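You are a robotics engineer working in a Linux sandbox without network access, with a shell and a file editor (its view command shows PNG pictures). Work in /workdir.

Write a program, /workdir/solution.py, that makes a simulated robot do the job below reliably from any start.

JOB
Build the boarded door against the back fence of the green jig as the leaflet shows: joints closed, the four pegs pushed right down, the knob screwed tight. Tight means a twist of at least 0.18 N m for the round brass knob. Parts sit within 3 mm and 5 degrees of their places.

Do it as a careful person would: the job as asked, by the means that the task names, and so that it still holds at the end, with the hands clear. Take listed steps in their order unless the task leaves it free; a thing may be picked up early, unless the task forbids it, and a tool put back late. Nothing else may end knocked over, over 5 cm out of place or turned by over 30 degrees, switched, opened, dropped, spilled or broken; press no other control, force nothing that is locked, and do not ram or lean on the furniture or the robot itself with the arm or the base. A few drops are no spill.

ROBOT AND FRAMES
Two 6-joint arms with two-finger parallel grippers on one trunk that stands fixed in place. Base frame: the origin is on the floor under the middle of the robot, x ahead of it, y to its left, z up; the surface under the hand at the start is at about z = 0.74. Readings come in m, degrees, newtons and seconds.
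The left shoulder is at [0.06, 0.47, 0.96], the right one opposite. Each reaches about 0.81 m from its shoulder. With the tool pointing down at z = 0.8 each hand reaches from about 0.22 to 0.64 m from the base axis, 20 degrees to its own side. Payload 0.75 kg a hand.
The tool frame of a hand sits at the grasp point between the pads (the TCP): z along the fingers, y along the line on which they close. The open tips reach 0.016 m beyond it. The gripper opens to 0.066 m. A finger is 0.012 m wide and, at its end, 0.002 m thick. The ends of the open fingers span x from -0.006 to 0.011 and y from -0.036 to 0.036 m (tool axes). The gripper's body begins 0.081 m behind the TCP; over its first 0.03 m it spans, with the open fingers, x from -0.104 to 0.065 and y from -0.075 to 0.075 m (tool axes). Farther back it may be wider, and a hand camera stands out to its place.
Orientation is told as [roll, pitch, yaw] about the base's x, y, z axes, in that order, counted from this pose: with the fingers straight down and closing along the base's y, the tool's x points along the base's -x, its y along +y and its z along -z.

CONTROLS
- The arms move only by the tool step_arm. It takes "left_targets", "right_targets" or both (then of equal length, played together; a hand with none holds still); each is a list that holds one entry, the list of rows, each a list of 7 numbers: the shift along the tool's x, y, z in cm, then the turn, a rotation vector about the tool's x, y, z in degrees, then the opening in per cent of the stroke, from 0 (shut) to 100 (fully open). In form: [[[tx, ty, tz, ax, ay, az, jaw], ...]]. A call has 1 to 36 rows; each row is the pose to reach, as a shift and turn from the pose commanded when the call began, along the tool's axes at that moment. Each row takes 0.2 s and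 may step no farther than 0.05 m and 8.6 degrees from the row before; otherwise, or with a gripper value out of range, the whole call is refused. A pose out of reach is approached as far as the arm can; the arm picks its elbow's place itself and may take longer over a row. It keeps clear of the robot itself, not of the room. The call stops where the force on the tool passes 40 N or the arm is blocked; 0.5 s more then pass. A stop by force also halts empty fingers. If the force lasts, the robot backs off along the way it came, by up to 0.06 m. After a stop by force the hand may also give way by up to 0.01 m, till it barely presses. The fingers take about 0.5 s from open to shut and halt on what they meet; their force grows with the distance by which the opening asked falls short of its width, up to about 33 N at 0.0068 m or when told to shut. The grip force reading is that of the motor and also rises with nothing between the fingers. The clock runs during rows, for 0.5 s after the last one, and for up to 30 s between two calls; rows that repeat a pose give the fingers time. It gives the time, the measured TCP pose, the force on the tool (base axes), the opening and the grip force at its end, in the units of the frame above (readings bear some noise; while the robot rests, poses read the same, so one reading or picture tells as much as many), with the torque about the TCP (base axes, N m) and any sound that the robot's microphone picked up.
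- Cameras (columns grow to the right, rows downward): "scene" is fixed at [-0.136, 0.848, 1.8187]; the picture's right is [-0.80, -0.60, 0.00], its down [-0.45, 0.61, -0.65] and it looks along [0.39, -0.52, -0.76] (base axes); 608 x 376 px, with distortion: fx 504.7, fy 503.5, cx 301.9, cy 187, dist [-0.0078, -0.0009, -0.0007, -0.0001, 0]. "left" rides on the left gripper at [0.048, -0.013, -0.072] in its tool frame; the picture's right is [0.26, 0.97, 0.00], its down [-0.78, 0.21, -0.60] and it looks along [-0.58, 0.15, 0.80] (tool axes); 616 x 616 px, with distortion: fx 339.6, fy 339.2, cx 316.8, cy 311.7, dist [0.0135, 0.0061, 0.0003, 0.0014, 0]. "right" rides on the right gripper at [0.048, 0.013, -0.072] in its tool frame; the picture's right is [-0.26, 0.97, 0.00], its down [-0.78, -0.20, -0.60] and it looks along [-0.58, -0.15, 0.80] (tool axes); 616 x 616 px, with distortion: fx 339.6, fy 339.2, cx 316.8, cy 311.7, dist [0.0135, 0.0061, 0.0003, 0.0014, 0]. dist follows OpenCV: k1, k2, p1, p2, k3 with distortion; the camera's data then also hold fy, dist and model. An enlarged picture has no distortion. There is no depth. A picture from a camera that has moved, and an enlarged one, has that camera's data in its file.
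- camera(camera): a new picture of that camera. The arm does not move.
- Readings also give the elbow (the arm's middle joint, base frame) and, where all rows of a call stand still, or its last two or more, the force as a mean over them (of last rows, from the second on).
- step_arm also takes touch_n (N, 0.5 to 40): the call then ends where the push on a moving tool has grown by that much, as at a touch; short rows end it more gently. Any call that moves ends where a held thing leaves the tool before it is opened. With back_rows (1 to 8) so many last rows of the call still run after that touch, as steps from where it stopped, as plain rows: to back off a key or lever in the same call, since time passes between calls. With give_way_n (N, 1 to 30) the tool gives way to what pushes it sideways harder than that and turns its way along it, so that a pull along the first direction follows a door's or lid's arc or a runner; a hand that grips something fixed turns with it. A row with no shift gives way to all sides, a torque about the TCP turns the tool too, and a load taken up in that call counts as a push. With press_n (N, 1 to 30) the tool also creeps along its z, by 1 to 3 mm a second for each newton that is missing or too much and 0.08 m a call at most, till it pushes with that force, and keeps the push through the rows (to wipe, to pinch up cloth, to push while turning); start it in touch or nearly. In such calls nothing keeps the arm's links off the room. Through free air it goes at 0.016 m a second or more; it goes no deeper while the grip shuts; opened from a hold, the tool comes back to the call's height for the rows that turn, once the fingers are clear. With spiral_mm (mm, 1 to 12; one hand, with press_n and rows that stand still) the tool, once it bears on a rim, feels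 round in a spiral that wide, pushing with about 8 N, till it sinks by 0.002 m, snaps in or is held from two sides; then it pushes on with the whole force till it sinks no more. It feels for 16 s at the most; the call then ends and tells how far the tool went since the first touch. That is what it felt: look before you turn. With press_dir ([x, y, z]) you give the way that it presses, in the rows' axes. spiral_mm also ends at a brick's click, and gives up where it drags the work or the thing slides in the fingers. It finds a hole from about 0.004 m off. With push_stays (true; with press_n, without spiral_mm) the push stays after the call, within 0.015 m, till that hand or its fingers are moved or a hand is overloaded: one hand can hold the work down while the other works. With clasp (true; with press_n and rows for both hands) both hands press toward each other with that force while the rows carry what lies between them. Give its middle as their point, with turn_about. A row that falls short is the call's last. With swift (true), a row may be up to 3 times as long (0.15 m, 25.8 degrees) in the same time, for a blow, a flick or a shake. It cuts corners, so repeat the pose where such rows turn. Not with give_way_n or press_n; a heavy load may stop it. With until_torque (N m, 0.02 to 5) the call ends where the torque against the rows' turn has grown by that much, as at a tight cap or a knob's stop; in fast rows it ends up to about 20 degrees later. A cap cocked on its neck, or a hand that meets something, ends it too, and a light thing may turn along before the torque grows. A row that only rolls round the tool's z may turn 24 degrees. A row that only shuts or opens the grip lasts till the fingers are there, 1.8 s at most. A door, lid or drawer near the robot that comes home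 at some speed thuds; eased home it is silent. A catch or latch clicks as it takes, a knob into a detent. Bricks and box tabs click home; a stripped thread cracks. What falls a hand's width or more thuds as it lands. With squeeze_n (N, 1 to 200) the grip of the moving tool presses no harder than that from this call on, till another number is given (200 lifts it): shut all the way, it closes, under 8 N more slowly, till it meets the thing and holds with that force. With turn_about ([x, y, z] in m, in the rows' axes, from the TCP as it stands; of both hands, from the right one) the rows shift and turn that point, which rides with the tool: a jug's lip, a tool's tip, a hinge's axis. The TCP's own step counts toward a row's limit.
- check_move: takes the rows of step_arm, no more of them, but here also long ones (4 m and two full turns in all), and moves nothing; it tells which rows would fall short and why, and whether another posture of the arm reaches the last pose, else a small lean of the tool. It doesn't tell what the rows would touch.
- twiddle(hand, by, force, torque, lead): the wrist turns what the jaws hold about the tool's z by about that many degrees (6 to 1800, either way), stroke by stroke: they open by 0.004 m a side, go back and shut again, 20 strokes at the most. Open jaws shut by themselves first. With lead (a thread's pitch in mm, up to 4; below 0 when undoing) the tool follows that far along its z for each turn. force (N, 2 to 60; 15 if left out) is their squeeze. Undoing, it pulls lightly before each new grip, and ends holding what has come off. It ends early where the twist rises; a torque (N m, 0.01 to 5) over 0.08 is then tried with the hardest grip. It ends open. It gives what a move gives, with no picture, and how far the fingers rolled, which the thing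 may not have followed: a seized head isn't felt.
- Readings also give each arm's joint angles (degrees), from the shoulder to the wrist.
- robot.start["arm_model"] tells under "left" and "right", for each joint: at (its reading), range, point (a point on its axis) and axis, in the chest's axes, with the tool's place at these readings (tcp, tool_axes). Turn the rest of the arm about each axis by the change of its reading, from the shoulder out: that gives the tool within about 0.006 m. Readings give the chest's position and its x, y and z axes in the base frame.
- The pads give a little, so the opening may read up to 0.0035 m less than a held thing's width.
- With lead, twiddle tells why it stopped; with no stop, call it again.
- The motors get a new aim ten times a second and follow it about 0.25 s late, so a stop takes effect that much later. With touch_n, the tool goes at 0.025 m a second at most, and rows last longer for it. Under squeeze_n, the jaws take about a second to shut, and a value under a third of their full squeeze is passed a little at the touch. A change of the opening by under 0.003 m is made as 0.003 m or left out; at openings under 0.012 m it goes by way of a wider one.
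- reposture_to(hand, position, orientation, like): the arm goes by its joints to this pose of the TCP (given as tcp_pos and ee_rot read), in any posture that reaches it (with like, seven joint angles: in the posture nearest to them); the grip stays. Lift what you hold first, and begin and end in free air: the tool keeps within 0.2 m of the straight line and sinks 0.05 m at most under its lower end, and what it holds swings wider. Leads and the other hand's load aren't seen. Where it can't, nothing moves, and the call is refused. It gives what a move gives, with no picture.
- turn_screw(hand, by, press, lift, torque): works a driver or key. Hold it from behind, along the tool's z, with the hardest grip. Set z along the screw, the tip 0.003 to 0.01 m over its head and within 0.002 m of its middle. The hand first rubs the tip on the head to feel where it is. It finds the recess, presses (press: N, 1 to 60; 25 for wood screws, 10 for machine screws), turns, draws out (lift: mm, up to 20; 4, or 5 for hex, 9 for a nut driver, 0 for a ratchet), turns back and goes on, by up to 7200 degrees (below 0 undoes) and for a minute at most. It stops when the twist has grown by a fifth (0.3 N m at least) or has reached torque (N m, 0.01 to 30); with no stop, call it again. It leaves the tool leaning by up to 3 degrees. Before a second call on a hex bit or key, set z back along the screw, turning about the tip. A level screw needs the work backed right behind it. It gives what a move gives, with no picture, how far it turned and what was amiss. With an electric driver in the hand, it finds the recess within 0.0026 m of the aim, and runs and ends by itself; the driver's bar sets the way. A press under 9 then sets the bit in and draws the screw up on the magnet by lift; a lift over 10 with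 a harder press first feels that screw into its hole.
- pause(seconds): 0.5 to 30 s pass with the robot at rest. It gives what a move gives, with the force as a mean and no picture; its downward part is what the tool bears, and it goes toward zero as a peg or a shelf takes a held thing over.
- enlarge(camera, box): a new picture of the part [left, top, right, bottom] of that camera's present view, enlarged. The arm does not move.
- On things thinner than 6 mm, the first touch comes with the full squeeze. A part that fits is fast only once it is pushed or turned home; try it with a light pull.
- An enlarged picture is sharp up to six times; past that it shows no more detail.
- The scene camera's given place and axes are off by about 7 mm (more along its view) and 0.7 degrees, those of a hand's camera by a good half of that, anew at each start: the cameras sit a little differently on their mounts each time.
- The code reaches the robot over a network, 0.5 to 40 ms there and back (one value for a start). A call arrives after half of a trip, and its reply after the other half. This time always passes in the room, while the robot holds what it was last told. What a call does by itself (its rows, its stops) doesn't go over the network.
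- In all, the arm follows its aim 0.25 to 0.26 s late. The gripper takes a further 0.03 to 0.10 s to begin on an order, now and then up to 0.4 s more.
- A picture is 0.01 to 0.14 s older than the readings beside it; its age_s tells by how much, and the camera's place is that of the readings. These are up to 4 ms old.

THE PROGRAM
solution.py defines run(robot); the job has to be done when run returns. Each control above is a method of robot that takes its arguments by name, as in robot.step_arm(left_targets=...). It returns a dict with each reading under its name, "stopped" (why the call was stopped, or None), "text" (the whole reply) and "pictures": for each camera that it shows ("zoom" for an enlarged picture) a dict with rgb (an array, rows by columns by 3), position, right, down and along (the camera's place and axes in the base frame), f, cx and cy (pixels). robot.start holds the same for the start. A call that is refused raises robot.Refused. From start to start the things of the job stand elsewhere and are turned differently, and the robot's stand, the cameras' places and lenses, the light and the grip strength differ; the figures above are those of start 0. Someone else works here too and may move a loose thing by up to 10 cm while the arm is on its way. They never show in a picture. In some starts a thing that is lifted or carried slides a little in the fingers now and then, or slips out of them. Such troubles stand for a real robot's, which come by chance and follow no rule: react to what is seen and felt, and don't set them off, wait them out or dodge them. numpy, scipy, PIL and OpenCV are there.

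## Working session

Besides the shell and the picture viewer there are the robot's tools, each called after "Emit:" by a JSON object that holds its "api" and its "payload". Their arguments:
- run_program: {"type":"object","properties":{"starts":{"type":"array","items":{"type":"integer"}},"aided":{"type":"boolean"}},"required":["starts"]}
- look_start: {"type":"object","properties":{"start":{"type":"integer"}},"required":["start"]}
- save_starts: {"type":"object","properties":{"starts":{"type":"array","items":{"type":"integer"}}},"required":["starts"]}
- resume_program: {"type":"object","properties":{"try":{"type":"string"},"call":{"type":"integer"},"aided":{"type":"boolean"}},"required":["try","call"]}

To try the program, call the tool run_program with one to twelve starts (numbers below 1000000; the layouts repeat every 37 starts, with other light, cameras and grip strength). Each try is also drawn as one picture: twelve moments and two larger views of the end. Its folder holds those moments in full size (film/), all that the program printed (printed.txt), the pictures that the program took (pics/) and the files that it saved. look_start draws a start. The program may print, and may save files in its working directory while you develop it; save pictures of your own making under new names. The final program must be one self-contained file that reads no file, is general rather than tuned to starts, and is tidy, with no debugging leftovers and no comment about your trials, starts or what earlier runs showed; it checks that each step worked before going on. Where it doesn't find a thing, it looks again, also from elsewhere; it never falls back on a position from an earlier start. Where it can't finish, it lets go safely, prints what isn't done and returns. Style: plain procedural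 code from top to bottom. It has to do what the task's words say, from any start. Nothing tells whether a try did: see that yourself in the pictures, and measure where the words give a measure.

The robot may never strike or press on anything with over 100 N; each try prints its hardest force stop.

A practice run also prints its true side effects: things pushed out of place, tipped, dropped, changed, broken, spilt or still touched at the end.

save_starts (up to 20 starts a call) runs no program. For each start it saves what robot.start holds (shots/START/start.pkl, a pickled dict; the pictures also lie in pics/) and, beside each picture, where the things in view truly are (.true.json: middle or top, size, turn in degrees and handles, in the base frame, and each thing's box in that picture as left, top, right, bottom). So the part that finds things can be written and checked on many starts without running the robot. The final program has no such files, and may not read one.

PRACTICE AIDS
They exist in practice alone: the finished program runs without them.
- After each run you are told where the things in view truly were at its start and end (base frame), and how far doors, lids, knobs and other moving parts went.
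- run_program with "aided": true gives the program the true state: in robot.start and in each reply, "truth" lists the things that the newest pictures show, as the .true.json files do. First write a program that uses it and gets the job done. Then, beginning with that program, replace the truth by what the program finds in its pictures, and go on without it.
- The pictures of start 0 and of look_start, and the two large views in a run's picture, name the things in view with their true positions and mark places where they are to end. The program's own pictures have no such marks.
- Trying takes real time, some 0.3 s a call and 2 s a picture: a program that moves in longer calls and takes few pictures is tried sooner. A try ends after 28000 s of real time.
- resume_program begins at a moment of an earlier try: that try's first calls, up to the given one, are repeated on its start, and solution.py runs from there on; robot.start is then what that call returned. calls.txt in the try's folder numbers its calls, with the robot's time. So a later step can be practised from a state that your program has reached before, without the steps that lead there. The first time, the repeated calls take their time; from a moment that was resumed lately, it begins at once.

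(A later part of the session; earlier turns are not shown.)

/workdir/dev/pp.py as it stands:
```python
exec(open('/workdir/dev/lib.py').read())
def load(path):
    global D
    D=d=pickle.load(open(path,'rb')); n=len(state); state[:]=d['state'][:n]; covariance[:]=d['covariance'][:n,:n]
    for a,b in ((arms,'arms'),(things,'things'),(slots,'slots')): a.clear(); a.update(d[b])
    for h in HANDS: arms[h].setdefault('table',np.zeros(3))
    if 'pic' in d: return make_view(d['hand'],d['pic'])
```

```bash
cd /workdir && cat src/80_round.py src/90_job.py
```

```text
# ------------------------------------------------- the pegs, the rose, the knob
# For each kind: the height at which the pads take it, how far the tips may go
# past that point, and how wide the jaws open for it.

ROUND = {
    'peg': dict(height=28, overlaps=[4, 1], opening=26),
    'rose': dict(height=2.5, overlaps=[3], opening=50),
    'knob': dict(height=21, overlaps=[9], opening=46),
}
HOLES = [('plain stile', 110), ('plain stile', -110), ('studded stile', -110), ('studded stile', 110)]
SPINS = [frame(axes=rz(angle * DEG)) for angle in range(0, 360, 15)]


def kind_of(name):
    return ROUND[name.split()[0]]


def round_grips(name):
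    """Grips on a round thing, with their costs and leans; the knob sits on the tool's axis."""
    kind, grips = kind_of(name), []
    for lean in (0, 4, *range(-50, 51, 10), -55, 55):
        for overlap in kind['overlaps']:
            axes = ry(-lean * DEG) @ DOWN
            pad = TIP * [name != 'knob' or abs(lean) > 5, 0, 1] - overlap * MM * UP
            grips.append(((lean / 27) ** 2 + 0.5 * (kind['overlaps'][0] - overlap) + (-35 < lean < -5),
                          lean, frame(kind['height'] * MM * UP - axes @ pad, axes)))
    return grips


def best_spin(hand, name, place, grip, world):
    """The cost and the pose of the best way round to hold a round thing at a place."""
    opening = kind_of(name)['opening'] * MM
    poses = sorted((place @ spin @ grip for spin in SPINS), key=lambda pose: strain(hand, pose))
    return min(((trouble_at(hand, pose, opening, world), pose) for pose in poses[:12]),
               key=lambda option: option[0])


def plan_round(name, place, most_lean):
    """The hand and tool pose to take a thing with, and a stand if it must go by one."""
    world, pose = obstacles([name]), pose_of(name)
    choices = [(hand, *grip) for hand in HANDS for grip in round_grips(name)]
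    extra = np.array([cost for _, cost, _, _ in choices])

    def costs_at(where):
        return np.array([best_spin(hand, name, where, grip, world)[0] for hand, _, _, grip in choices])

    take = costs_at(pose) + extra
    put = costs_at(place) + [0 if abs(lean) <= most_lean else np.inf for _, _, lean, _ in choices]
    options = [((take + put).min(), (take + put).argmin(), None)]
    for stand in [in_jig(-234, y) for y in (-70, 0, 70)] if options[0][0] > 3 else []:
        there = costs_at(stand)
        options.append(((take + there).min() + (there + put + extra).min() + 1,
                        (take + there).argmin(), stand))
    note('plan', name, [(round(o[0], 1), *choices[o[1]][0:3:2]) for o in options])
    choice, stand = cheapest(options, 'move the ' + name)
    hand, _, _, grip = choices[choice]
    return hand, best_spin(hand, name, pose, grip, world)[1], stand


def take_round(hand, name, tool):
    grip = inverse(pose_of(name)) @ tool
    back = np.r_[0, 0, -1.0]

    def above(distance):
        pose = pose_of(name) @ grip
        return shifted(pose, distance * MM * unit(pose[:3, :3] @ back + UP))

    travel(hand, above(35))
    set_jaws(hand, (kind_of(name)['opening'] + 14) * MM)
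    view = look(hand)
    track(view, [other for other in things if other != name])
    if not track_best(view, name, [(None, lying(1.5, 0)), (None, spread(3, 4))], 0.7):
        raise Trouble('the %s is not there' % name)
    set_jaws(hand, kind_of(name)['opening'] * MM)
    go(hand, above(16), 1.8 * MM)
    go(hand, above(0), 1.3 * MM, 8 * MM)
    close_on(hand, name)
    glide(hand, raised(tool_pose(hand), 22 * MM), 6 * MM)


def carrying(hand, name, point):
    """The tool's pose that brings a held thing upright, with its foot at that point."""
    pose = pose_of(name)
    return holding_at(hand, name, frame(point, turn_between(pose[:3, 2], UP) @ pose[:3, :3]))


def bring_over(hand, name, target, below):
    """Hold a round thing just over the point that target() gives on the things below."""
    grip = inverse(pose_of(name)) @ tool_pose(hand)
    tool = best_spin(hand, name, frame(target()), grip, obstacles())[1]
    beyond = unit(-tool[:3, 0] * [1, 1, 0]) * (SHAPES[name]['size'][0] - 10 * MM)
    travel(hand, shifted(tool, beyond + 14 * MM * UP))
    loosen_door(lying(1.5, 0.4))
    for height in (7, 3):
        view = look(hand)
        track(view, ['jig', *below], 0.5)
        see_in_hand(view, name)
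        note('over', name, (pose_of(name)[:3, 3] - target()) / MM, np.arccos(pose_of(name)[2, 2]) / DEG)
        go(hand, carrying(hand, name, target() + height * MM * UP), 1.5 * MM, 6 * MM)


def stand_up(hand, name, stand):
    """Stand a thing on the jig's plate, to take it afresh."""
    bring_over(hand, name, lambda: stand[:3, 3], [])
    glide(hand, carrying(hand, name, stand[:3, 3] - 0.7 * MM * UP), 1.5 * MM)
    let_go(hand, name, kind_of(name)['opening'] * MM, lying(1.5, 0))
    lay_flat(name, PLATE, lying(1.5, 0))
    go(hand, raised(tool_pose(hand), 25 * MM), pace=10 * MM)


def fetch(name, place, most_lean=60):
    """Get a round thing into a hand that can bring it to its place."""
    for _ in range(3):
        hand, tool, stand = plan_round(name, place, most_lean)
        take_round(hand, name, tool)
        if stand is None:
            return hand
        stand_up(hand, name, stand)
    raise Trouble('no good grip on the ' + name)


def lower_in(hand, name, mouth, below, enough):
    """Dip a held thing at the mouth of its seat until it goes in that many millimetres."""
    for offsets in ([0, 0, 1.2, -1.2], [0, 1.2j, -1.2j, 0], [2, -2, 2j, -2j], [0, 0, 0, 0]):
        bring_over(hand, name, mouth, below)
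        for offset in offsets:
            aside = offset * np.exp(1j * heading(tool_pose(hand)))
            point = mouth() + np.array([aside.real, aside.imag, 0]) * MM
            if offset or np.linalg.norm(pose_of(name)[:3, 3] - point - 3 * MM * UP) > MM:
                go(hand, carrying(hand, name, point + 3 * MM * UP), 0.9 * MM, 4 * MM)
            a = (pose_of(name)[:3, 3] - mouth()) / MM
            glide(hand, carrying(hand, name, point - (enough + 3) * MM * UP), 2 * MM)
            note('  dip', a, '->', (pose_of(name)[:3, 3] - mouth()) / MM, arms[hand]['force'])
            if pose_of(name)[2, 3] < mouth()[2] - enough * MM:
                return
            glide(hand, carrying(hand, name, point + 5 * MM * UP), 4 * MM)
    raise Trouble('the %s does not go in' % name)


def stile_of(name):
    return HOLES[PEGS.index(name)][0] if name in PEGS else 'studded stile'


def seat_of(name, rise=0.0):
    """The point so many millimetres over that at which the foot of a round thing belongs."""
    x, y, z = (HOLES[PEGS.index(name)][1], 5, 0) if name in PEGS else (0, 0, 20 if name == 'rose' else 25)
    return apply(pose_of(stile_of(name)), np.array([x, y, z + rise]) * MM)


def near_seat(name):
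    x, y, z = (pose_of(name)[:3, 3] - seat_of(name)) / MM
    return np.hypot(x, y) < 9 and z < (17 if name in PEGS else 13) and pose_of(name)[2, 2] > 0.95


def loosen_door(doubt):
    """Allow for the door's having slid on the plate, all in one piece."""
    parts = [name for name in things if name.split()[0] in ROUND and 'block' not in name
             and not things[name]['held_by'] and near_seat(name)]
    loosen('studded stile', doubt)
    for name in built_before('studded stile') + parts:
        fasten(name, pose_of(name), lying(0.5, 0.2), 'studded stile')


def see_on_seat(name, hand=None):
    """How many millimetres a thing that was let go stands over its seat; infinite if it is not there."""
    stile = stile_of(name)
    for count in range(3):
        around = seat_of(name, 20) + 25 * MM * np.r_[np.eye(3), -np.eye(3)]
        view = look(hand) if hand and not count else look_at(around, 0.15, 50 * DEG)
        del things[name]
        loosen_door(lying(1 + 2 * count, 0.3))
        track(view, ['jig', *BARS], 0.55)
        for rise, doubt in ((0, 2), (11, 4), (5, 6)):
            fasten(name, frame(seat_of(name, rise)), spread(np.array([0.4, 0.4, doubt]), 0.2 + rise / 8), stile)
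            if track(view, [name], 0.7):
                note('rise', name, (pose_of(name)[:3, 3] - seat_of(name)) / MM)
                return (pose_of(name)[2, 3] - seat_of(name)[2]) / MM
    anchor(name, frame(seat_of(name, 45)), lying(9, 0))
    return np.inf


def close_joints(side):
    """Press the door toward the back fence, in line with the rail on that side."""
    push('studded stile', (min(-200, jig_place('studded stile')[0] - 20), 80 * side), -200, 20, 12)


def tap(name):
    """Push a peg down with shut fingertips; gives the hand that did it."""
    world, options = obstacles([name]), []
    for hand in HANDS:
        for lean in range(0, 51, 10):
            axes = ry(-lean * DEG) @ DOWN
            grip = frame(36 * MM * UP - axes @ (TIP + [3.5 * MM * (lean > 0), 0, 0]), axes)
            cost, pose = best_spin(hand, name, frame(pose_of(name)[:3, 3]), grip, world)
            options.append((cost + (lean / 27) ** 2, hand, pose))
    hand, pose = cheapest(options, 'push down ' + name)
    travel(hand, raised(pose, 12 * MM))
    set_jaws(hand, 0)
    go(hand, raised(pose, 4 * MM), 1.2 * MM, 4 * MM)
    glide(hand, raised(pose, PLATE - pose_of(name)[2, 3]), 2 * MM, -15 * UP)
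    note('tap', (tool_pose(hand)[:3, 3] - pose[:3, 3]) / MM, arms[hand]['force'])
    go(hand, raised(pose, 12 * MM), pace=6 * MM)
    set_jaws(hand, 30 * MM)
    return hand


def fit_peg(name):
    hand = None
    if not near_seat(name):
        hand = fetch(name, frame(seat_of(name)))
        lower_in(hand, name, lambda: seat_of(name, 20), [stile_of(name)], 3.5)
        foot = np.r_[pose_of(name)[:2, 3], PLATE] + 0.7 * MM * AHEAD
        glide(hand, carrying(hand, name, foot), 3 * MM, 1.5 * AHEAD - UP)
        note('  down', (pose_of(name)[:3, 3] - seat_of(name)) / MM, arms[hand]['force'])
        let_go(hand, name, 30 * MM, lying(1, 0))
        go(hand, raised(tool_pose(hand), 22 * MM), pace=10 * MM)
    for attempt in range(4):
        rise = see_on_seat(name, hand)
        if rise < 0.8:
            return
        if rise == np.inf:
            break
        if rise > 5 or attempt:
            close_joints(np.sign(jig_place(name)[1]))
        hand = tap(name)
    raise Trouble('the %s does not go right down' % name)


def fit_rose(name):
    hand = None
    if not near_seat(name) or see_on_seat(name) > 3:
        hand = fetch(name, frame(seat_of(name, 5)))
        lower_in(hand, name, lambda: seat_of(name, 15), ['studded stile'], 3)
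        foot = np.r_[pose_of(name)[:2, 3], seat_of(name, 4)[2]] + 0.5 * MM * AHEAD
        glide(hand, carrying(hand, name, foot), 2 * MM)
        note('  down', (pose_of(name)[:3, 3] - seat_of(name)) / MM, arms[hand]['force'])
        let_go(hand, name, 50 * MM, lying(1, 0))
        go(hand, raised(tool_pose(hand), 25 * MM), pace=10 * MM)
    if see_on_seat(name, hand) > 3:
        raise Trouble('the rose is not down on the stile')


def on_knob(hand):
    """The tool's pose on the knob's axis, as upright as the arm can reach, rolled as it is."""
    point, rolled = pose_of('knob')[:3, 3] + 28 * MM * UP, arms[hand]['q'][5]
    outward = unit((point - SHOULDER[hand]) * [1, 1, 0])
    for lean in np.arange(12) * DEG:
        pose = frame(point, turn_between(-UP, np.sin(lean) * outward - np.cos(lean) * UP) @ DOWN)
        q = readings_for(hand, pose)
        if q[2] > JOINT_LOW[2]:
            break
    return pose @ frame(axes=rz(rolled - q[5]))


def twist_felt(hand, angle):
    """Roll the wrist to an angle in degrees; gives the torque against it."""
    roll_to(hand, angle * DEG)
    return -arms[hand]['moment'] @ tool_pose(hand)[:3, 2]


def take_knob_afresh(hand, idle):
    """Open, roll back, look, and grip the knob again; notes the wrist's own friction in idle."""
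    if held_by(hand):
        let_go(hand, 'knob', 44 * MM, lying(1, 0))
    roll_to(hand, -168 * DEG)
    idle += [twist_felt(hand, angle) for angle in (-162, -156)]
    view = look(hand)
    loosen_door(lying(2, 0.3))
    fasten('knob', frame([*seat_of('knob')[:2], pose_of('knob')[2, 3]]),
           spread(np.array([0.3, 0.3, 1.5]), 0.2), 'studded stile')
    if 'knob' not in track(view, ['jig', 'studded stile', 'knob'], 0.55):
        raise Trouble('the knob is not on the stud')
    if off_by(hand, on_knob(hand)) > MM:
        go(hand, on_knob(hand), MM, 4 * MM)
    close_on(hand, 'knob')


def tight(twists):
    """Whether the last readings are well over the 0.18 N m that is asked for."""
    return len(twists) >= 3 and np.mean(twists[-3:]) > 0.25


def screw_knob(hand):
    """Turn the knob, stroke by stroke, until it is down and tight; the pads slip before the thread strips."""
    idle, arms[hand]['squeeze'] = [], 26
    for _ in range(14):
        take_knob_afresh(hand, idle)
        rise, felt = (pose_of('knob')[2, 3] - seat_of('knob')[2]) / MM, []
        angle = arms[hand]['aim'][5] / DEG
        while angle < 160 and len(felt) < 7 and not tight(felt):
            angle = min(160, angle + (5 if felt else 16 if rise < 1.6 else 80))
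            twist_now = twist_felt(hand, angle) - np.mean(idle)
            felt = felt + [twist_now] if twist_now > 0.11 else []
            if felt: note('   twist', angle, twist_now * 100, (pose_of('knob')[:3, 3] - seat_of('knob')) / MM)
        note('knob', rise, angle, np.mean(idle) * 100, np.array(felt) * 100, jig_place('studded stile'))
        if tight(felt) and rise < 2:
            break
        if len(felt) == 7:
            arms[hand]['squeeze'] += 5
    else:
        raise Trouble('the knob does not come tight')
    arms[hand]['squeeze'] = 200
    let_go(hand, 'knob', 50 * MM, lying(1, 0))
    go(hand, raised(tool_pose(hand), 30 * MM), pace=10 * MM)


def fit_knob(name):
    if near_seat(name):
        hand = min(HANDS, key=lambda hand: np.linalg.norm(seat_of(name) - SHOULDER[hand]))
        travel(hand, raised(on_knob(hand), 30 * MM))
        set_jaws(hand, 44 * MM)
        go(hand, on_knob(hand), 2 * MM, 6 * MM)
    else:
        hand = fetch(name, frame(seat_of(name, 7)), 5)
        lower_in(hand, name, lambda: seat_of(name, 10), ['studded stile', 'rose'], 2.5)
        roll_to(hand, 160 * DEG)
    screw_knob(hand)
    if see_on_seat(name, hand) > 1.5:
        raise Trouble('the knob is not down on the rose')


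# ------------------------------------------------------------------- the job

def put_down(hand, name):
    """Set a thing down that is still in the fingers after a step has failed."""
    if name in BARS and pose_of(name)[2, 3] > PLATE + 5 * MM:
        place = things[name]['taken_from']
        travel(hand, holding_at(hand, name, raised(place, 20 * MM)))
        glide(hand, holding_at(hand, name, place), 5 * MM)
    elif name not in BARS and not near_seat(name):
        stand_up(hand, name, in_jig(-234, 70 * SIDE[hand]))


def free_hands():
    """Put down what the hands hold and bring both to rest."""
    for hand in sorted(HANDS, key=lambda hand: -off_by(hand, rest_pose(hand))):
        call('pause', seconds=1)
        for name in held_by(hand):
            width = SHAPES[name]['size'][1]
            try:
                if arms[hand]['opening'] > width - 5 * MM:
                    put_down(hand, name)
            except Trouble as trouble:
                print('While putting down the %s, %s.' % (name, trouble))
            if held_by(hand):
                let_go(hand, name, width + 8 * MM, lying(5, 5))
        if arms[hand]['jaw'] == 0:
            set_jaws(hand, arms[hand]['opening'] + 6 * MM)
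        glide(hand, raised(tool_pose(hand), 40 * MM), 10 * MM)
        cruise(hand, rest_pose(hand))
        wake(hand)


def locate(name):
    """See where a thing has got to after a failure; a round one may have stayed on its seat."""
    if name not in BARS:
        loosen_door(lying(4, 1))
        near = name in things and np.linalg.norm(pose_of(name)[:3, 3] - seat_of(name)) < 35 * MM
        if near and see_on_seat(name) < np.inf:
            return
    find_again(name)


def persist(step, name):
    """Do a step with a thing; after a failure, find the thing again and start the step anew."""
    bumps.clear()
    failures = 0
    while failures < 7:
        try:
            if failures:
                free_hands()
            if failures or name not in things:
                locate(name)
            return step(name)
        except Trouble as trouble:
            print('The %s takes another try: %s.' % (name, trouble))
            failures += 1 if name in things else 3
    raise Trouble('the %s could not be fitted' % name)


def close_door():
    """Press the finished door against the back fence, and measure that it is there."""
    for _ in range(3):
        for side in (1, -1):
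            close_joints(side)
        loosen_door(lying(4, 1))
        inspect('studded stile')
        if shortfalls('studded stile').max() < 2:
            return
    raise Trouble('the door does not lie against the back fence')


STEPS = ([(fit_bar, name) for name in BARS] + [(fit_peg, name) for name in PEGS]
         + [(fit_rose, 'rose'), (fit_knob, 'knob')])


def run(robot):
    link['robot'], to_do = robot, list(STEPS)
    for hand in HANDS:
        start_arm(hand, robot.start)
    try:
        for hand in HANDS:
            wake(hand)
        survey()
        while to_do:
            persist(*to_do[0])
            del to_do[0]
        close_door()
        print('The door is built.')
    except Trouble as trouble:
        print('Stopped, because %s.  Not fitted: %s.' % (trouble, ', '.join(name for _, name in to_do) or 'nothing'))
    try:
        free_hands()
    except Trouble as trouble:
        print('The hands are not at rest: %s.' % trouble)
```

```bash
cd /workdir && cat src/60_search.py src/65_survey.py
```

```text
# ------------------------------------------------------------ finding things
# Glances at the table are drawn into charts, seen from above.  A chart suggests
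# where a thing is, and a close look at its edges confirms that.

CELL = 2 * MM
CORNER = np.array([0.14, -0.76])
CELLS = CORNER + CELL * np.dstack(np.mgrid[:360, :780])
DOT = dict(size=np.zeros(3), solids=[prism(circle(0, 0, 2.5), 0, 1)])


def in_jig(x, y, z=0.0, yaw=0.0):
    """A pose given in millimetres and degrees in the jig's axes."""
    return pose_of('jig') @ frame(np.array([x, y, z]) * MM, rz(yaw * DEG))


def jig_place(name, point=(0, 0, 0)):
    """Where a point of a thing is, in millimetres in the jig's axes."""
    return apply(inverse(pose_of('jig')) @ pose_of(name), np.array(point) * MM) / MM


def sight_of(glance, points):
    """The pixels of these points in a glance, and how well it shows each."""
    camera = camera_of(glance)
    seen = apply(inverse(camera), points)
    pixels, distance = project(glance, seen), np.linalg.norm(seen, axis=-1)
    steep = (camera[2, 3] - points[..., 2]) / distance
    return pixels, (lookup(glance['clear'], pixels) * ramp(steep, 0.3, 0.8)
                    * (seen[..., 2] > 0.03) * 0.33 / distance)


def fill(image, corners, value):
    hull = cv2.convexHull((16 * corners).clip(-1e5, 1e5).round().astype(np.int32))
    cv2.fillConvexPoly(image, hull, value, shift=4)


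def known_solids():
    """The colour and the corners of each solid that stands on the table, the low ones first."""
    solids = [(solid['colour'] or SHAPES[name]['colour'], apply(pose_of(name), solid['corners']))
              for name in things if not things[name]['held_by'] for solid in SHAPES[name]['solids']]
    return sorted(solids, key=lambda solid: solid[1][:, 2].max())


def unexplained(colour):
    """The glances, less those parts where a known thing could pass for that colour."""
    alike = [corners + 5 * MM * np.sign(corners - corners.mean(0)) for own, corners in known_solids()
             if own in (colour, 'fence', 'warm') or (colour == 'warm' and own != 'green')]
    rest = [dict(glance, clear=glance['clear'].copy()) for glance in glances]
    for glance in rest:
        to_camera = inverse(camera_of(glance))
        for corners in alike:
            seen = apply(to_camera, corners)
            if seen[:, 2].max() > 0.03:
                fill(glance['clear'], project(glance, seen), 0)
    return rest


def colour_at(views, colour, points):
    """From -1 to 1: do the views show that colour at these points?  0 if unseen."""
    total = weight = 0
    for view in views:
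        pixels, share = sight_of(view, points)
        total = total + share * (lookup(view[colour], pixels) / np.float32(127.5) - 1)
        weight = weight + share
    return total / np.maximum(weight, 0.6)


def sweep(middle, reach):
    """Look over the table around a point until it has been seen from two sides."""
    spots = np.array([in_jig(x, y, 0)[:3, 3] for x in range(-290, 200, 40) for y in range(-570, 520, 40)
                      if x < 60 or abs(y) > 200])
    spots = spots[np.linalg.norm(spots[:, :2] - middle[:2], axis=1) < reach]
    wanted = np.full(len(spots), 1.1) - sum(sight_of(glance, spots)[1] for glance in glances)
    for _ in range(16):
        if (wanted > 0.5).sum() <= 0.02 * len(spots):
            break
        near = np.linalg.norm(spots[:, None] - spots, axis=2) < 0.17
        left_first = 1 + 0.8 * spots[:, 1]
        patch = near[np.argmax(near @ wanted.clip(0, 1) * left_first)] & (wanted > 0)
        view = look_at(spots[patch], 0.33)
        track(view, ['jig'])
        wanted -= np.maximum(sight_of(glances[-1], spots)[1], 0.3 * patch)


def grown(image, cells):
    return cv2.dilate(image, cv2.getStructuringElement(cv2.MORPH_ELLIPSE, (2 * cells + 1,) * 2))


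def relief(tallest=34 * MM):
    """For each cell, the height of the table or of the known things up to that tall."""
    heights = np.full(CELLS.shape[:2], TABLE, np.float32)
    for _, corners in known_solids():
        if corners[:, 2].max() < TABLE + tallest:
            fill(heights, (corners[:, 1::-1] - CORNER[::-1]) / CELL, corners[:, 2].max())
    return heights


def height_in(heights, points):
    """What a chart of heights gives under these points."""
    rows, columns = ((points[:, :2] - CORNER) / CELL).round().clip(0, np.array(heights.shape) - 1).astype(int).T
    return heights[rows, columns].astype(float)


def chart(colour, rise):
    """Where that colour is, so high over the ground, apart from the known things."""
    picture = colour_at(unexplained(colour), colour, np.dstack([CELLS, relief() + rise]))
    if 'jig' in things:
        x, y = (CELLS - pose_of('jig')[:2, 3]).transpose(2, 0, 1)
        picture[(x < -0.33) | (y < -0.64) | (y > 0.55)] = -1
    return picture.astype(np.float32)


def best_places(picture, shape, yaws, count):
    """The merits, places and yaws at which a shape's footprint fits a chart best."""
    half = int(max(np.linalg.norm(solid['corners'], axis=1).max() for solid in shape['solids']) / CELL) + 9
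    merits, turns, places = np.full(picture.shape, -9.0), np.zeros(picture.shape), []
    for yaw in yaws:
        inside = np.zeros((2 * half + 1,) * 2, np.float32)
        for solid in shape['solids']:
            fill(inside, (solid['corners'] @ rz(yaw).T)[:, 1::-1] / CELL + half, 1)
        rim = grown(inside, 7) - grown(inside, 2)
        merit = cv2.filter2D(picture, -1, inside / inside.sum() - 0.6 * rim / rim.sum(),
                             borderType=cv2.BORDER_CONSTANT)
        turns[merit > merits] = yaw
        merits = np.maximum(merits, merit)
    for _ in range(count):
        cell = np.unravel_index(merits.argmax(), merits.shape)
        places.append((merits[cell], *CELLS[cell], turns[cell]))
        merits[np.linalg.norm(CELLS - CELLS[cell], axis=2) < 15 * MM + 0.2 * shape['size'][0]] = -9
    return places


def flat_guesses(name):
    """Likely poses of a thing that lies flat."""
    shape = SHAPES[name]
    places = best_places(chart(shape['colour'], shape['size'][2]), shape, np.arange(0, 180, 3) * DEG, 3)
    return [frame([x, y, height_in(relief(), np.array([[x, y]]))[0]], rz(yaw))
            for merit, x, y, yaw in places if merit > 0.4]


def upright_or_fallen(name, spot):
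    """The merit and pose at which the glances best show a peg or the knob near a spot."""
    (width, _, length), colour = SHAPES[name]['size'], SHAPES[name]['colour']
    count = 5000
    tilt = np.where(RANDOM.random(count) < 0.25, 0, RANDOM.uniform(25, 110, count).clip(0, 90)) * DEG
    bearing = RANDOM.uniform(0, 2 * np.pi, count)
    axes = np.c_[np.sin(tilt) * np.cos(bearing), np.sin(tilt) * np.sin(bearing), np.cos(tilt)]
    feet = spot[:2] + RANDOM.normal(0, 0.25 * width, (count, 2))
    feet -= axes[:, :2] * RANDOM.uniform(0, length, (count, 1))
    ground = height_in(relief(), feet)
    sunk = np.abs(ground - TABLE - 18 * MM) < MM if name in PEGS else np.zeros(count, bool)
    sunk &= tilt == 0
    feet = np.c_[feet, ground + width / 2 * np.sin(tilt) - 12 * MM * sunk]
    shares = np.array([0.12, 0.26, 0.4, 0.54, 0.68, 0.8, 0.92, 1.25, -0.25])
    seen = colour_at(unexplained(colour), colour, feet[:, None] + length * shares[:, None] * axes[:, None])
    seen[sunk, :2] = seen[sunk, 2:4]
    across = 1.2 * width * np.c_[-np.sin(bearing), np.cos(bearing), np.zeros(count)]
    beside = colour_at(glances, colour, feet + 0.7 * length * axes + np.array([across, -across]))
    merit = seen[:, :-2].mean(1) - 0.1 * seen[:, -2:].sum(1) - 0.3 * beside.max(0) + 0.1 * (tilt == 0)
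    best = np.argsort(-merit)[:8]
    best = best[axes[best] @ axes[best[0]] > 0.95]
    return merit[best[0]], frame(feet[best].mean(0), turn_between(UP, unit(axes[best].mean(0))))


def small_guesses(name):
    """Likely poses of a peg or the knob."""
    width, _, length = SHAPES[name]['size']
    spots = [place[1:3] for rise in (0.7 * length, 0.35 * length, 0.5 * width)
             for place in best_places(chart(SHAPES[name]['colour'], rise), DOT, [0], 4)]
    guesses = []
    for merit, pose in sorted((upright_or_fallen(name, np.array(spot)) for spot in spots),
                              key=lambda guess: -guess[0]):
        if merit > 0.3 and all(np.linalg.norm((pose - other)[:3, 3]) > 2 * width for other in guesses):
            guesses.append(pose)
    return guesses[:4]


def guesses_for(name):
    """Likely poses of a thing; the rose and the knob are first sought on their block's posts."""
    guesses = []
    for x in (-30, 30) if name in ('rose', 'knob') and 'knob block' in things else ():
        pose = pose_of('knob block') @ frame([x * MM, 0, 26 * MM])
        rim = apply(pose, [(*point, SHAPES[name]['size'][2] / MM - 3) for point in circle(0, 0, 11)] * np.array(MM))
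        taken = any(np.linalg.norm((pose_of(other) - pose)[:3, 3]) < 0.02 for other in ('rose', 'knob') if other in things)
        guesses.append((-1 if taken else colour_at(glances, 'warm', rim).mean(), x, pose))
    guesses = [pose for merit, _, pose in sorted(guesses, reverse=True) if merit > 0]
    return guesses + (small_guesses(name) if name in (*PEGS, 'knob') else flat_guesses(name))


def shade(view, name, points):
    """How light points of a thing are, given in millimetres; nan where they are hidden."""
    seen = apply(scene_in(view, [name])[0][1], np.reshape(points, (-1, 3)) * MM)
    pixels = project(view, seen)
    shown = (lookup(view['clear'], pixels) > 0.9) & (cast(seen, scene_in(view, things))[0] > 1)
    light = np.log(lookup(view['rgb'], pixels).clip(0).mean(1) + 3)
    return np.where(shown, light, np.nan).reshape(np.shape(points)[:-1])


def typical(values):
    return np.nanmedian(values) if np.isfinite(values).mean() > 0.3 else 0.0


def side_evidence(view, name):
    """Above zero where the view shows the holes or the groove on the side they are drawn on."""
    if 'stile' in name:
        mirrored, holes = shade(view, name, [[(x + dx, y, 20) for x in (-110, 110) for dx in (-2, 0, 2)]
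                                             for y in (-6, 6)])
        return typical(mirrored - holes)
    side = np.sign(inverse(scene_in(view, [name])[0][1])[1, 3])
    top, lip, groove = shade(view, name, [[(x, 20 * side, z) for x in range(-50, 51, 5)]
                                          for z in (17.5, 15, 11.8)])
    return side * (typical(lip - groove) - 0.045) if np.isfinite(top + groove).mean() > 0.3 else 0.0


def turn_round(name, turn, doubt):
    anchor(name, pose_of(name) @ turn, doubt)


def find_side(name, view):
    """Turn the drawing of a stile or a rail the way the part itself lies."""
    evidence = side_evidence(view, name) if 'stile' in name else 0.0
    for count, side in enumerate((1, -1, 1, -1)):
        if abs(evidence) > 0.15 or (count == 2 and abs(evidence) > 0.05):
            break
        face = apply(pose_of(name), [(x * MM, 20 * side * MM, 15 * MM) for x in (-60, 0, 60)])
        view = (look_at(face, 0.17, 35 * DEG, heading(pose_of(name)) + side * np.pi / 2)
                if 'rail' in name else look_at(corners_of(name), 0.22))
        if track(view, [name]):
            evidence += side_evidence(view, name)
    note('side', name, evidence * 100, count)
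    if evidence < 0:
        turn_round(name, frame(axes=rz(np.pi)), lying(1.5, 1))


def find_point(name):
    """Turn the drawing of a fallen peg end for end if that fits it better."""
    swap, doubt, evidence = frame(SHAPES[name]['size'] * UP, rx(np.pi)), spread(1.5, 2), 0.0
    for _ in range(3):
        view = look_at(corners_of(name), 0.13, 60 * DEG)
        for sign in (1, -1):
            evidence += sign * measure(view, [name])['found'][0]
            turn_round(name, swap, doubt)
        if abs(evidence) > 0.2:
            break
    note('point', name, evidence * 100)
    if evidence < 0:
        turn_round(name, swap, doubt)


def confirm_flat(name, guess):
    """Look closely at a guess: is the thing there, flat or propped up on something?"""
    anchor(name, guess, lying(5, 2.5))
    for _ in range(2):
        view = look_at(corners_of(name), 0.12 + 0.4 * SHAPES[name]['size'][0], 65 * DEG)
        track(view, [other for other in things if other != name])
        if track_best(view, name, [(guess, lying(5, 2.5)), (raised(guess, 6 * MM), spread(7, np.array([8, 5, 4])))], 0.65):
            break
    else:
        return False
    if things[name]['pose'][2, 3] > guess[2, 3] and not track(look_at(corners_of(name), 0.2), [name]):
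        return False
    if 'stile' in name or 'rail' in name:
        find_side(name, view)
    return True


def ways_to_lie(name, guess):
    """Poses and doubts to try for a small thing; a fallen one may point any way."""
    if guess[2, 2] > 0.99:
        return [(guess, lying(3, 0))]
    middle = frame(apply(guess, SHAPES[name]['size'] * UP / 2))
    return [(middle @ frame(axes=rz(turn * DEG)) @ inverse(middle) @ guess, spread(3, np.array([10, 10, 0])))
            for turn in ([0] if name in PEGS else [0, 180, 45, 225, -45, 135, 90, -90])]


def confirm_small(name, guess):
    """Look at a guess from several sides: do two of the views show the thing there?"""
    middle, hits = apply(guess, SHAPES[name]['size'] * UP / 2), 0
    for count in range(4):
        view = look_at(middle + 20 * MM * np.r_[np.eye(3), -np.eye(3)], 0.15, 55 * DEG)
        track(view, [other for other in things if other != name])
        if hits:
            hits += len(track(view, [name], 0.7))
        else:
            things.pop(name, None)
            merit, guess = upright_or_fallen(name, middle) if name in PEGS else (1, guess)
            anchor(name, guess, lying(3, 0))
            hits += merit > 0.3 and track_best(view, name, ways_to_lie(name, guess), 0.7)
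        if hits == 2 and name in PEGS and guess[2, 2] < 0.99:
            find_point(name)
        if hits == 2 or hits < count:
            break
    return hits == 2


def find(name):
    """Find a thing: in the latest glances, else near where it last was, else anywhere."""
    lost = name in things
    middle = pose_of(name if lost else 'jig')[:3, 3]
    for reach in (0.2, 0.35, 2) if lost else (0, 2, 2):
        things.pop(name, None)
        if reach:
            glances.clear()
            sweep(middle, reach)
        for guess in guesses_for(name):
            if (confirm_small if name in (*PEGS, 'rose', 'knob') else confirm_flat)(name, guess):
                return
            del things[name]
    raise Trouble('the %s cannot be found' % name)


def find_again(name):
    """Find a thing that may not be where it was; its block may have been moved with it."""
    if name in BARS and name in things and pose_of(name)[2, 3] < PLATE + 3 * MM:
        view = look_at(corners_of(name), 0.24)
        track(view, ['jig'])
        if track_best(view, name, [(None, lying(2, 1)), (None, lying(6, 5))], 0.75):
            return
    block = 'peg block' if name in PEGS else 'knob block' if name in ('rose', 'knob') else None
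    lost = [name]
    if block in things and not track(look_at(corners_of(block), 0.2), [block]):
        to_block = inverse(pose_of(block))
        riders = [other for other in (*PEGS, 'knob', 'rose') if other in things
                  and np.all(np.abs(to_block @ pose_of(other))[:2, 3] < SHAPES[block]['size'][:2] / 2)]
        for rider in riders:
            del things[rider]
        lost = [block] + riders + lost * (name not in riders)
    for other in lost:
        find(other)


def find_jig():
    plate = dict(SHAPES['jig'], solids=[prism(rect(-265, 0, -140, 140), 0, 1)])
    for hand in HANDS:
        for x, y, z in ((0.38, 0.12, 1.0), (0.34, 0.2, 1.08), (0.4, 0.05, 1.05)):
            travel(hand, frame([x, y * SIDE[hand], z], rz(-15 * DEG * SIDE[hand]) @ ry(20 * DEG) @ DOWN), 0.02)
            view = look(hand)
            if hand == 'left' or 'jig' not in things:
                _, x, y, _ = best_places(chart('green', PLATE - TABLE), plate, [0], 1)[0]
                anchor('jig', frame([x, y, PLATE]), lying(25, 2))
                if not track(view, ['jig'], 0.65):
                    del things['jig']
                    continue
            elif not track(view, ['jig'], 0.65):
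                continue
            for steep in (55, 75):
                track(look_at(corners_of('jig'), 0.3, steep * DEG, hands=[hand]), ['jig'])
            break
    if 'jig' not in things:
        raise Trouble('the jig cannot be found')


def find_leaflet():
    """Find the leaflet behind the jig, to keep clear of it."""
    picture = np.minimum(1, 2.5 * chart('warm', 12 * MM) + 1.5)
    x, y = (CELLS - pose_of('jig')[:2, 3]).transpose(2, 0, 1)
    picture[(x < 0.02) | (x > 0.18) | (np.abs(y) > 0.4)] = 0
    _, x, y, yaw = best_places(picture, SHAPES['leaflet'], np.arange(-14, 15) * DEG, 1)[0]
    guess = frame([x, y, TABLE], rz(yaw))
    for _ in range(3):
        things.pop('leaflet', None)
        view = look_at(apply(guess, [(0, y, 0) for y in (-0.24, -0.18, 0, 0.18, 0.24)]), 0.36, 50 * DEG)
        track(view, list(things))
        anchor('leaflet', guess, spread(np.array([10, 30, 0.1]), np.array([0.05, 0.05, 1.5])))
        if track(view, ['leaflet'], 0.55):
            break


def swap_names(one, other):
    poses = pose_of(one), pose_of(other)
    anchor(one, poses[1], lying(2, 1))
    anchor(other, poses[0], lying(2, 1))


def survey():
    """Find the jig and all that stands about it."""
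    find_jig()
    sweep(pose_of('jig')[:3, 3], 2)
    for name in list(SHAPES)[1:]:
        find_leaflet() if name == 'leaflet' else find(name)
    stud = [colour_at(glances, 'wood', apply(pose_of(name), np.outer([26, 29, 32], UP) * MM)).mean()
            for name in ('plain stile', 'studded stile')]
    note('stud', np.array(stud) * 100)
    if stud[0] < stud[1]:
        swap_names('plain stile', 'studded stile')
    for one, other in (('left rail', 'right rail'), ('first pale board', 'last pale board')):
        if jig_place(one)[1] < jig_place(other)[1]:
            swap_names(one, other)
```

```bash
cd /workdir && cat dev/h4.py dev/lay.py dev/x5.py dev/wrap.py mk ed.py
```

```text
exec(open('/workdir/dev/lay.py').read())
ims=[]
for s in map(int,sys.argv[1:]):
    set_layout(s); out=[]
    for name,bar in BARS.items():
        for drags in range(3):
            routes = [[in_jig(x, lane(name), 0, yaw) for x in (bar['start'], bar['down'] + 19)] for yaw in bar['yaws']]
            options=plan_grip(name, bar_grips(name), routes); best=min(options,key=lambda o:o[0],default=[99]); w=obstacles([name])
            f=gaps(apply(pose_of(name)@best[2],finger_points(best[3])),w).min()/MM if options else -99
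            out.append('%s %.1f'%(ab(name),best[0])+(' f%.1f o%.0f'%(f,best[3]/MM) if options and f<3.4 else ''))
            if best[0]<6 and f>1.5: break
            t=time.time(); hand,grip,opening,_=cheapest(plan_grip(name,drag_grips(name),[[]]),'x'); way=plan_drag(hand,name,grip)
            out.append('DRAG %s %s z%s o%.0f f%.1f %s %.0fdeg %.0fs'%(hand,grip[:3,3]/MM,grip[:3,2],opening/MM,gaps(apply(pose_of(name)@grip,finger_points(opening)),w).min()/MM,(way[-1]-way[0])[:2,3]/MM,wrap(heading(way[-1])-heading(way[0]))/DEG,time.time()-t))
            ims.append(plan_view(str(s),[(apply(way[-1]@inverse(grip),SHAPES[name]['points']),(255,0,0)),(apply(way[0],finger_points(opening)),(0,0,255))]))
            anchor(name,way[-1]@inverse(grip),lying(1,1))
        build(name)
    print(s,' | '.join(out))
if ims: grid(ims,2)
exec(open('/workdir/dev/pp.py').read())
def note(*a): pass
LAY=pickle.load(open('/workdir/dev/layouts.pkl','rb'))
JIG={0:(595,75),7:(595,75),4:(545,75),6:(545,-75),8:(545,25),15:(595,25),10:(645,25),16:(645,25),11:(495,75),3:(545,125),5:(545,125)}
JIG.update({s:(595,-25) for s in (1,9,12,14,17,18)}); JIG.update({s:(545,-25) for s in (2,13,19)})
def set_layout(s):
    v=load('/workdir/runs/028_start2/look0013.pkl') if False else load(sorted(glob.glob('/workdir/runs/028_start2/look*.pkl'))[20])
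    state[:]=0; things.clear(); jx,jy=JIG[s]; anchor('jig',frame([jx*MM,jy*MM,PLATE]),lying(1,1)); pegs=list(PEGS)
    for h in HANDS: arms[h]['q']=joints(h,rest_pose(h)); arms[h]['opening']=STROKE
    for t in LAY[s]:
        c=np.array(t['centre']); y=t['yaw']*DEG; n=t['name']; p=np.r_[c[:2],t['foot_top_z'][0]]; L=c[1]>jy*MM
        m={'plain stile':(n,180),'studded stile':(n,0),'door rail':('left rail' if L else 'right rail',-90),'dark door board':('dark board',0),'pale door board':('first pale board' if L else 'last pale board',0),'peg block':(n,0),'knob block':(n,0),'brass knob rose':('rose',0),'round brass knob':('knob',0)}.get(n)
        if m: anchor(m[0],frame(p,rz(y+m[1]*DEG)),lying(1,1))
        elif n=='walnut peg': anchor(pegs.pop(0),frame(p),lying(1,0))
        elif n=='leaflet': R=rz(y+np.pi/2); anchor(n,frame(np.r_[c[:2],TABLE]-R@[.0965,0,0],R),lying(1,1))
def build(name):
    b=BARS[name]; anchor(name,in_jig(b['x'],b['y'],0,b['yaws'][0]),lying(1,1))
def plan_view(title='',extra=(),S=.62):
    W,H=int(1300*S),int(800*S); im=np.full((H,W,3),235,np.uint8)
    px=lambda p:np.c_[(650-p[:,1]*1e3)*S,(950-p[:,0]*1e3)*S]
    col=dict(green=(90,160,90),fence=(120,190,230),wood=(70,150,220),dark=(40,60,110),pale=(255,255,255),warm=(200,200,150))
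    for c,k in known_solids():
        h=cv2.convexHull((16*px(k)).astype(np.int32)); cv2.fillConvexPoly(im,h,col[c],cv2.LINE_AA,4); cv2.polylines(im,[h],True,(0,0,0),1,cv2.LINE_AA,4)
    for h in HANDS: cv2.circle(im,tuple(int(x) for x in px(SHOULDER[h][None])[0]),int(595*S),(0,0,255),1)
    for pts,c in extra:
        for u,v in px(pts): cv2.circle(im,(int(u),int(v)),1,c,-1)
    cv2.putText(im,title,(5,25),0,.8,(0,0,0),2); return im
def grid(ims,cols):
    ims=ims+[np.zeros_like(ims[0])]*(-len(ims)%cols); cv2.imwrite('/tmp/s.png',np.vstack([np.hstack(ims[i:i+cols]) for i in range(0,len(ims),cols)]))

def vs_truth(names):
    TR = seen_truth(); out = []
    for n in names:
        if n not in things or n == 'jig' or not TR: continue
        P = pose_of(n); c = apply(P, SHAPES[n]['size'][2] / 2 * UP + [.0965 * (n == 'leaflet'), 0, 0]); t = min(TR, key=lambda t: np.linalg.norm(c[:2] - t['centre'][:2]))
        y = {'plain stile': 180, 'studded stile': 0, 'door rail': -90}.get(t['name']); e = np.linalg.norm(c[:2] - t['centre'][:2]) / MM
        bad = (y is not None and abs(wrap(heading(P) - (t['yaw'] + y) * DEG)) > 1) or ('stile' in n and n != t['name'])
        out.append('%s%.0f%s' % (ab(n), e, '!!' * int(bad)))
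    return ' '.join(out)
_survey = survey
def survey():
    _survey(); checkpoint('survey'); print('  ', vs_truth(things), 'pics', DEV['pics'], 'cpu %.0f' % time.process_time(), 'MB', resource.getrusage(resource.RUSAGE_SELF).ru_maxrss // 1024)
import resource
_persist = persist
def persist(step, name):
    trace('=====', name); _persist(step, name); checkpoint(name)

# ======================= development wrapper =======================
import pickle, time, os
np.set_printoptions(precision=1, suppress=True, linewidth=200)
DEV = dict(calls=0, pics=0, t=0, truth={})
def ab(n): return ''.join(w[0] for w in n.split())
def note(*a): trace('#', *a)
def trace(*a):
    with open('trace.txt', 'a') as f: print('c%d t%.0f' % (DEV['calls'], DEV['t']), *[('%.1f' % x if isinstance(x, float) else x) for x in a], file=f)
_call = call
def call(control, **k):
    r = _call(control, **k); DEV['calls'] += 1; DEV['t'] = r.get('t', DEV['t'])
    if control == 'camera':
        DEV['pic'] = r['pictures'][k['camera']]
        for t in r.get('truth') or []: DEV['truth'][len(DEV['truth'])] = t
        DEV['seen'] = r.get('truth')
    if r.get('stopped'): trace('STOP', r['stopped'])
    for l in r['text'].split('\n'):
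        if 'sound' in l.lower() or 'heard' in l.lower(): trace(l)
    DEV['reply'] = r
    if DEV['calls'] > 1250: raise RuntimeError('too many calls')
    return r
def snapshot():
    return dict(state=state.copy(), covariance=covariance.copy(), arms=arms, things=things, slots=slots, rnd=RANDOM.bit_generator.state, calls=DEV['calls'], memory=globals().get('memory'))
def restore(d):
    state[:] = d['state']; covariance[:] = d['covariance']; RANDOM.bit_generator.state = d['rnd']
    for a, b in ((arms, 'arms'), (things, 'things'), (slots, 'slots')): a.clear(); a.update(d[b])
    if d.get('memory') is not None: memory.clear(); memory.update(d['memory'])
    DEV['calls'] = d['calls']
def door_truth():
    T = {}
    for t in DEV.get('seen') or []:
        c = apply(inverse(pose_of('jig')), t['centre']) / MM
        if ('stile' in t['name'] or 'rail' in t['name']) and abs(c[1]) < 130: T[ab(t['name']) + '+-'[int(c[1] < -50)]] = round(c[0], 1)
    return ' '.join('%s%.0f' % i for i in T.items())
def checkpoint(tag):
    d = snapshot(); d['recent'] = []
    pickle.dump(d, open('cp_%s.pkl' % tag.replace(' ', '_'), 'wb')); trace('# done', tag, door_truth())
def overlay(view, scale=1.3):
    im = cv2.resize(view['rgb'].clip(0, 255).astype(np.uint8), None, fx=scale, fy=scale, interpolation=cv2.INTER_CUBIC)
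    sc = scene_in(view, things)
    for s, C in sc:
        for u, v in (visible_edges(view, s, C, sc)[1] + .5) * scale - .5: cv2.circle(im, (int(u * 16), int(v * 16)), 10, (255, 0, 255), -1, cv2.LINE_AA, 4)
    return np.ascontiguousarray(im[::-1, ::-1, ::-1])
_look = look
def look(hand):
    v = _look(hand); DEV['pics'] += 1; v['n'] = DEV['calls']
    d = snapshot(); d['arms'] = {h: {k: x for k, x in a.items() if k != 'window'} for h, a in arms.items()}
    d['covariance'] = d['covariance'].astype(np.float64)
    pickle.dump(dict(d, hand=hand, pic=DEV['pic'], seen=DEV['seen']), open('look%04d.pkl' % v['n'], 'wb'))
    return v
_measure = measure
def measure(view, names):
    f = _measure(view, names); trace('  v%d' % view.get('n', 0), ' '.join('%s:%.2f' % (ab(n), x) for n, x in zip(names, f['found'])), '/%.0f' % f['surprise']); return f
_track = track
def track(view, *a, **k):
    r = _track(view, *a, **k); cv2.imwrite('o%04d.jpg' % view.get('n', 0), overlay(view))
    if DEV.get('seen') and view.get('n') == DEV['calls']:
        out = []
        for n in r:
            if n == 'jig': continue
            c = apply(pose_of(n), SHAPES[n]['size'][2] / 2 * UP); t = min(DEV['seen'], key=lambda t: np.linalg.norm(c[:2] - t['centre'][:2]))
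            if np.linalg.norm(c[:2] - t['centre'][:2]) < .015: out.append('%s(%.1f,%.1f)' % (ab(n), *((c - t['centre'])[:2] / MM)))
        if out: trace('    err', *out)
    return r
_track_best = track_best
def track_best(view, name, *a, **k):
    r = _track_best(view, name, *a, **k); cv2.imwrite('o%04d.jpg' % view.get('n', 0), overlay(view)); return r
_glide = glide
def glide(h, T, *a, **k):
    _glide(h, T, *a, **k)
    trace('glide', h, T[:3, 3] / MM, 'miss', (tool_pose(h)[:3, 3] - T[:3, 3]) / MM, np.linalg.norm(untwist(inverse(T) @ tool_pose(h))[3:]) / DEG, 'F', arms[h]['force'], 'o', arms[h]['opening'] / MM)
def truth_poses(truth):
    out={}; pegs=list(PEGS); jy = pose_of('jig')[1, 3]
    for t in truth:
        c=np.array(t['centre']); y=t['yaw']*DEG; n=t['name']; p=np.r_[c[:2],t['foot_top_z'][0]]
        if n=='plain stile': out[n]=frame(p,rz(y+np.pi))
        elif n=='studded stile': out[n]=frame(p,rz(y))
        elif n=='door rail': out['left rail' if c[1]>jy else 'right rail']=frame(p,rz(y-np.pi/2))
        elif n=='dark door board': out['dark board']=frame(p,rz(y))
        elif n=='pale door board': out['first pale board' if c[1]>jy else 'last pale board']=frame(p,rz(y))
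        elif n in('peg block','knob block'): out[n]=frame(p,rz(y))
        elif n=='walnut peg' and t['tilt']==0: out[pegs.pop(0)]=frame(p)
        elif n=='brass knob rose' and 'rose' in SHAPES: out['rose']=frame(p)
        elif n=='round brass knob' and 'knob' in SHAPES: out['knob']=frame(p)
    return out
def seen_truth(): return list({(t['name'], tuple(t['centre'])): t for t in DEV['truth'].values()}.values())
def report(names):
    note(' '.join('%s(%.1f,%.1f,%.1f)' % (ab(n), *jig_place(n)[:2], wrap(heading(pose_of(n)) - heading(pose_of('jig'))) / DEG) for n in names))
def resume(robot, path):
    link['robot'] = robot; d = pickle.load(open('/workdir/runs/' + path, 'rb')); restore(d); glances[:] = d['recent']
_send = send
def send(h, aims):
    try: _send(h, aims)
    finally:
        with open('sends.pkl', 'ab') as f:
            a = arms[h]; pickle.dump(dict(n=DEV['calls'], hand=h, aim=aims[-1], q=a['q'], F=a['force'], M=a['moment'], ways=a.get('ways'), learnt=a['learnt'].copy()), f)
#!/bin/sh
cd /workdir; cat src/*.py dev/wrap.py dev/$1.py > solution.py; python3 -m py_compile solution.py
def sub(p,a,b):
    p='/workdir/'+p; s=open(p).read(); assert s.count(a)>=1,(p,a); open(p,'w').write(s.replace(a,b))
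def between(p,a,b,new):
    p='/workdir/'+p; s=open(p).read(); i=s.index(a); j=s.index(b,i) if b else len(s); open(p,'w').write(s[:i]+new+s[j:])
```

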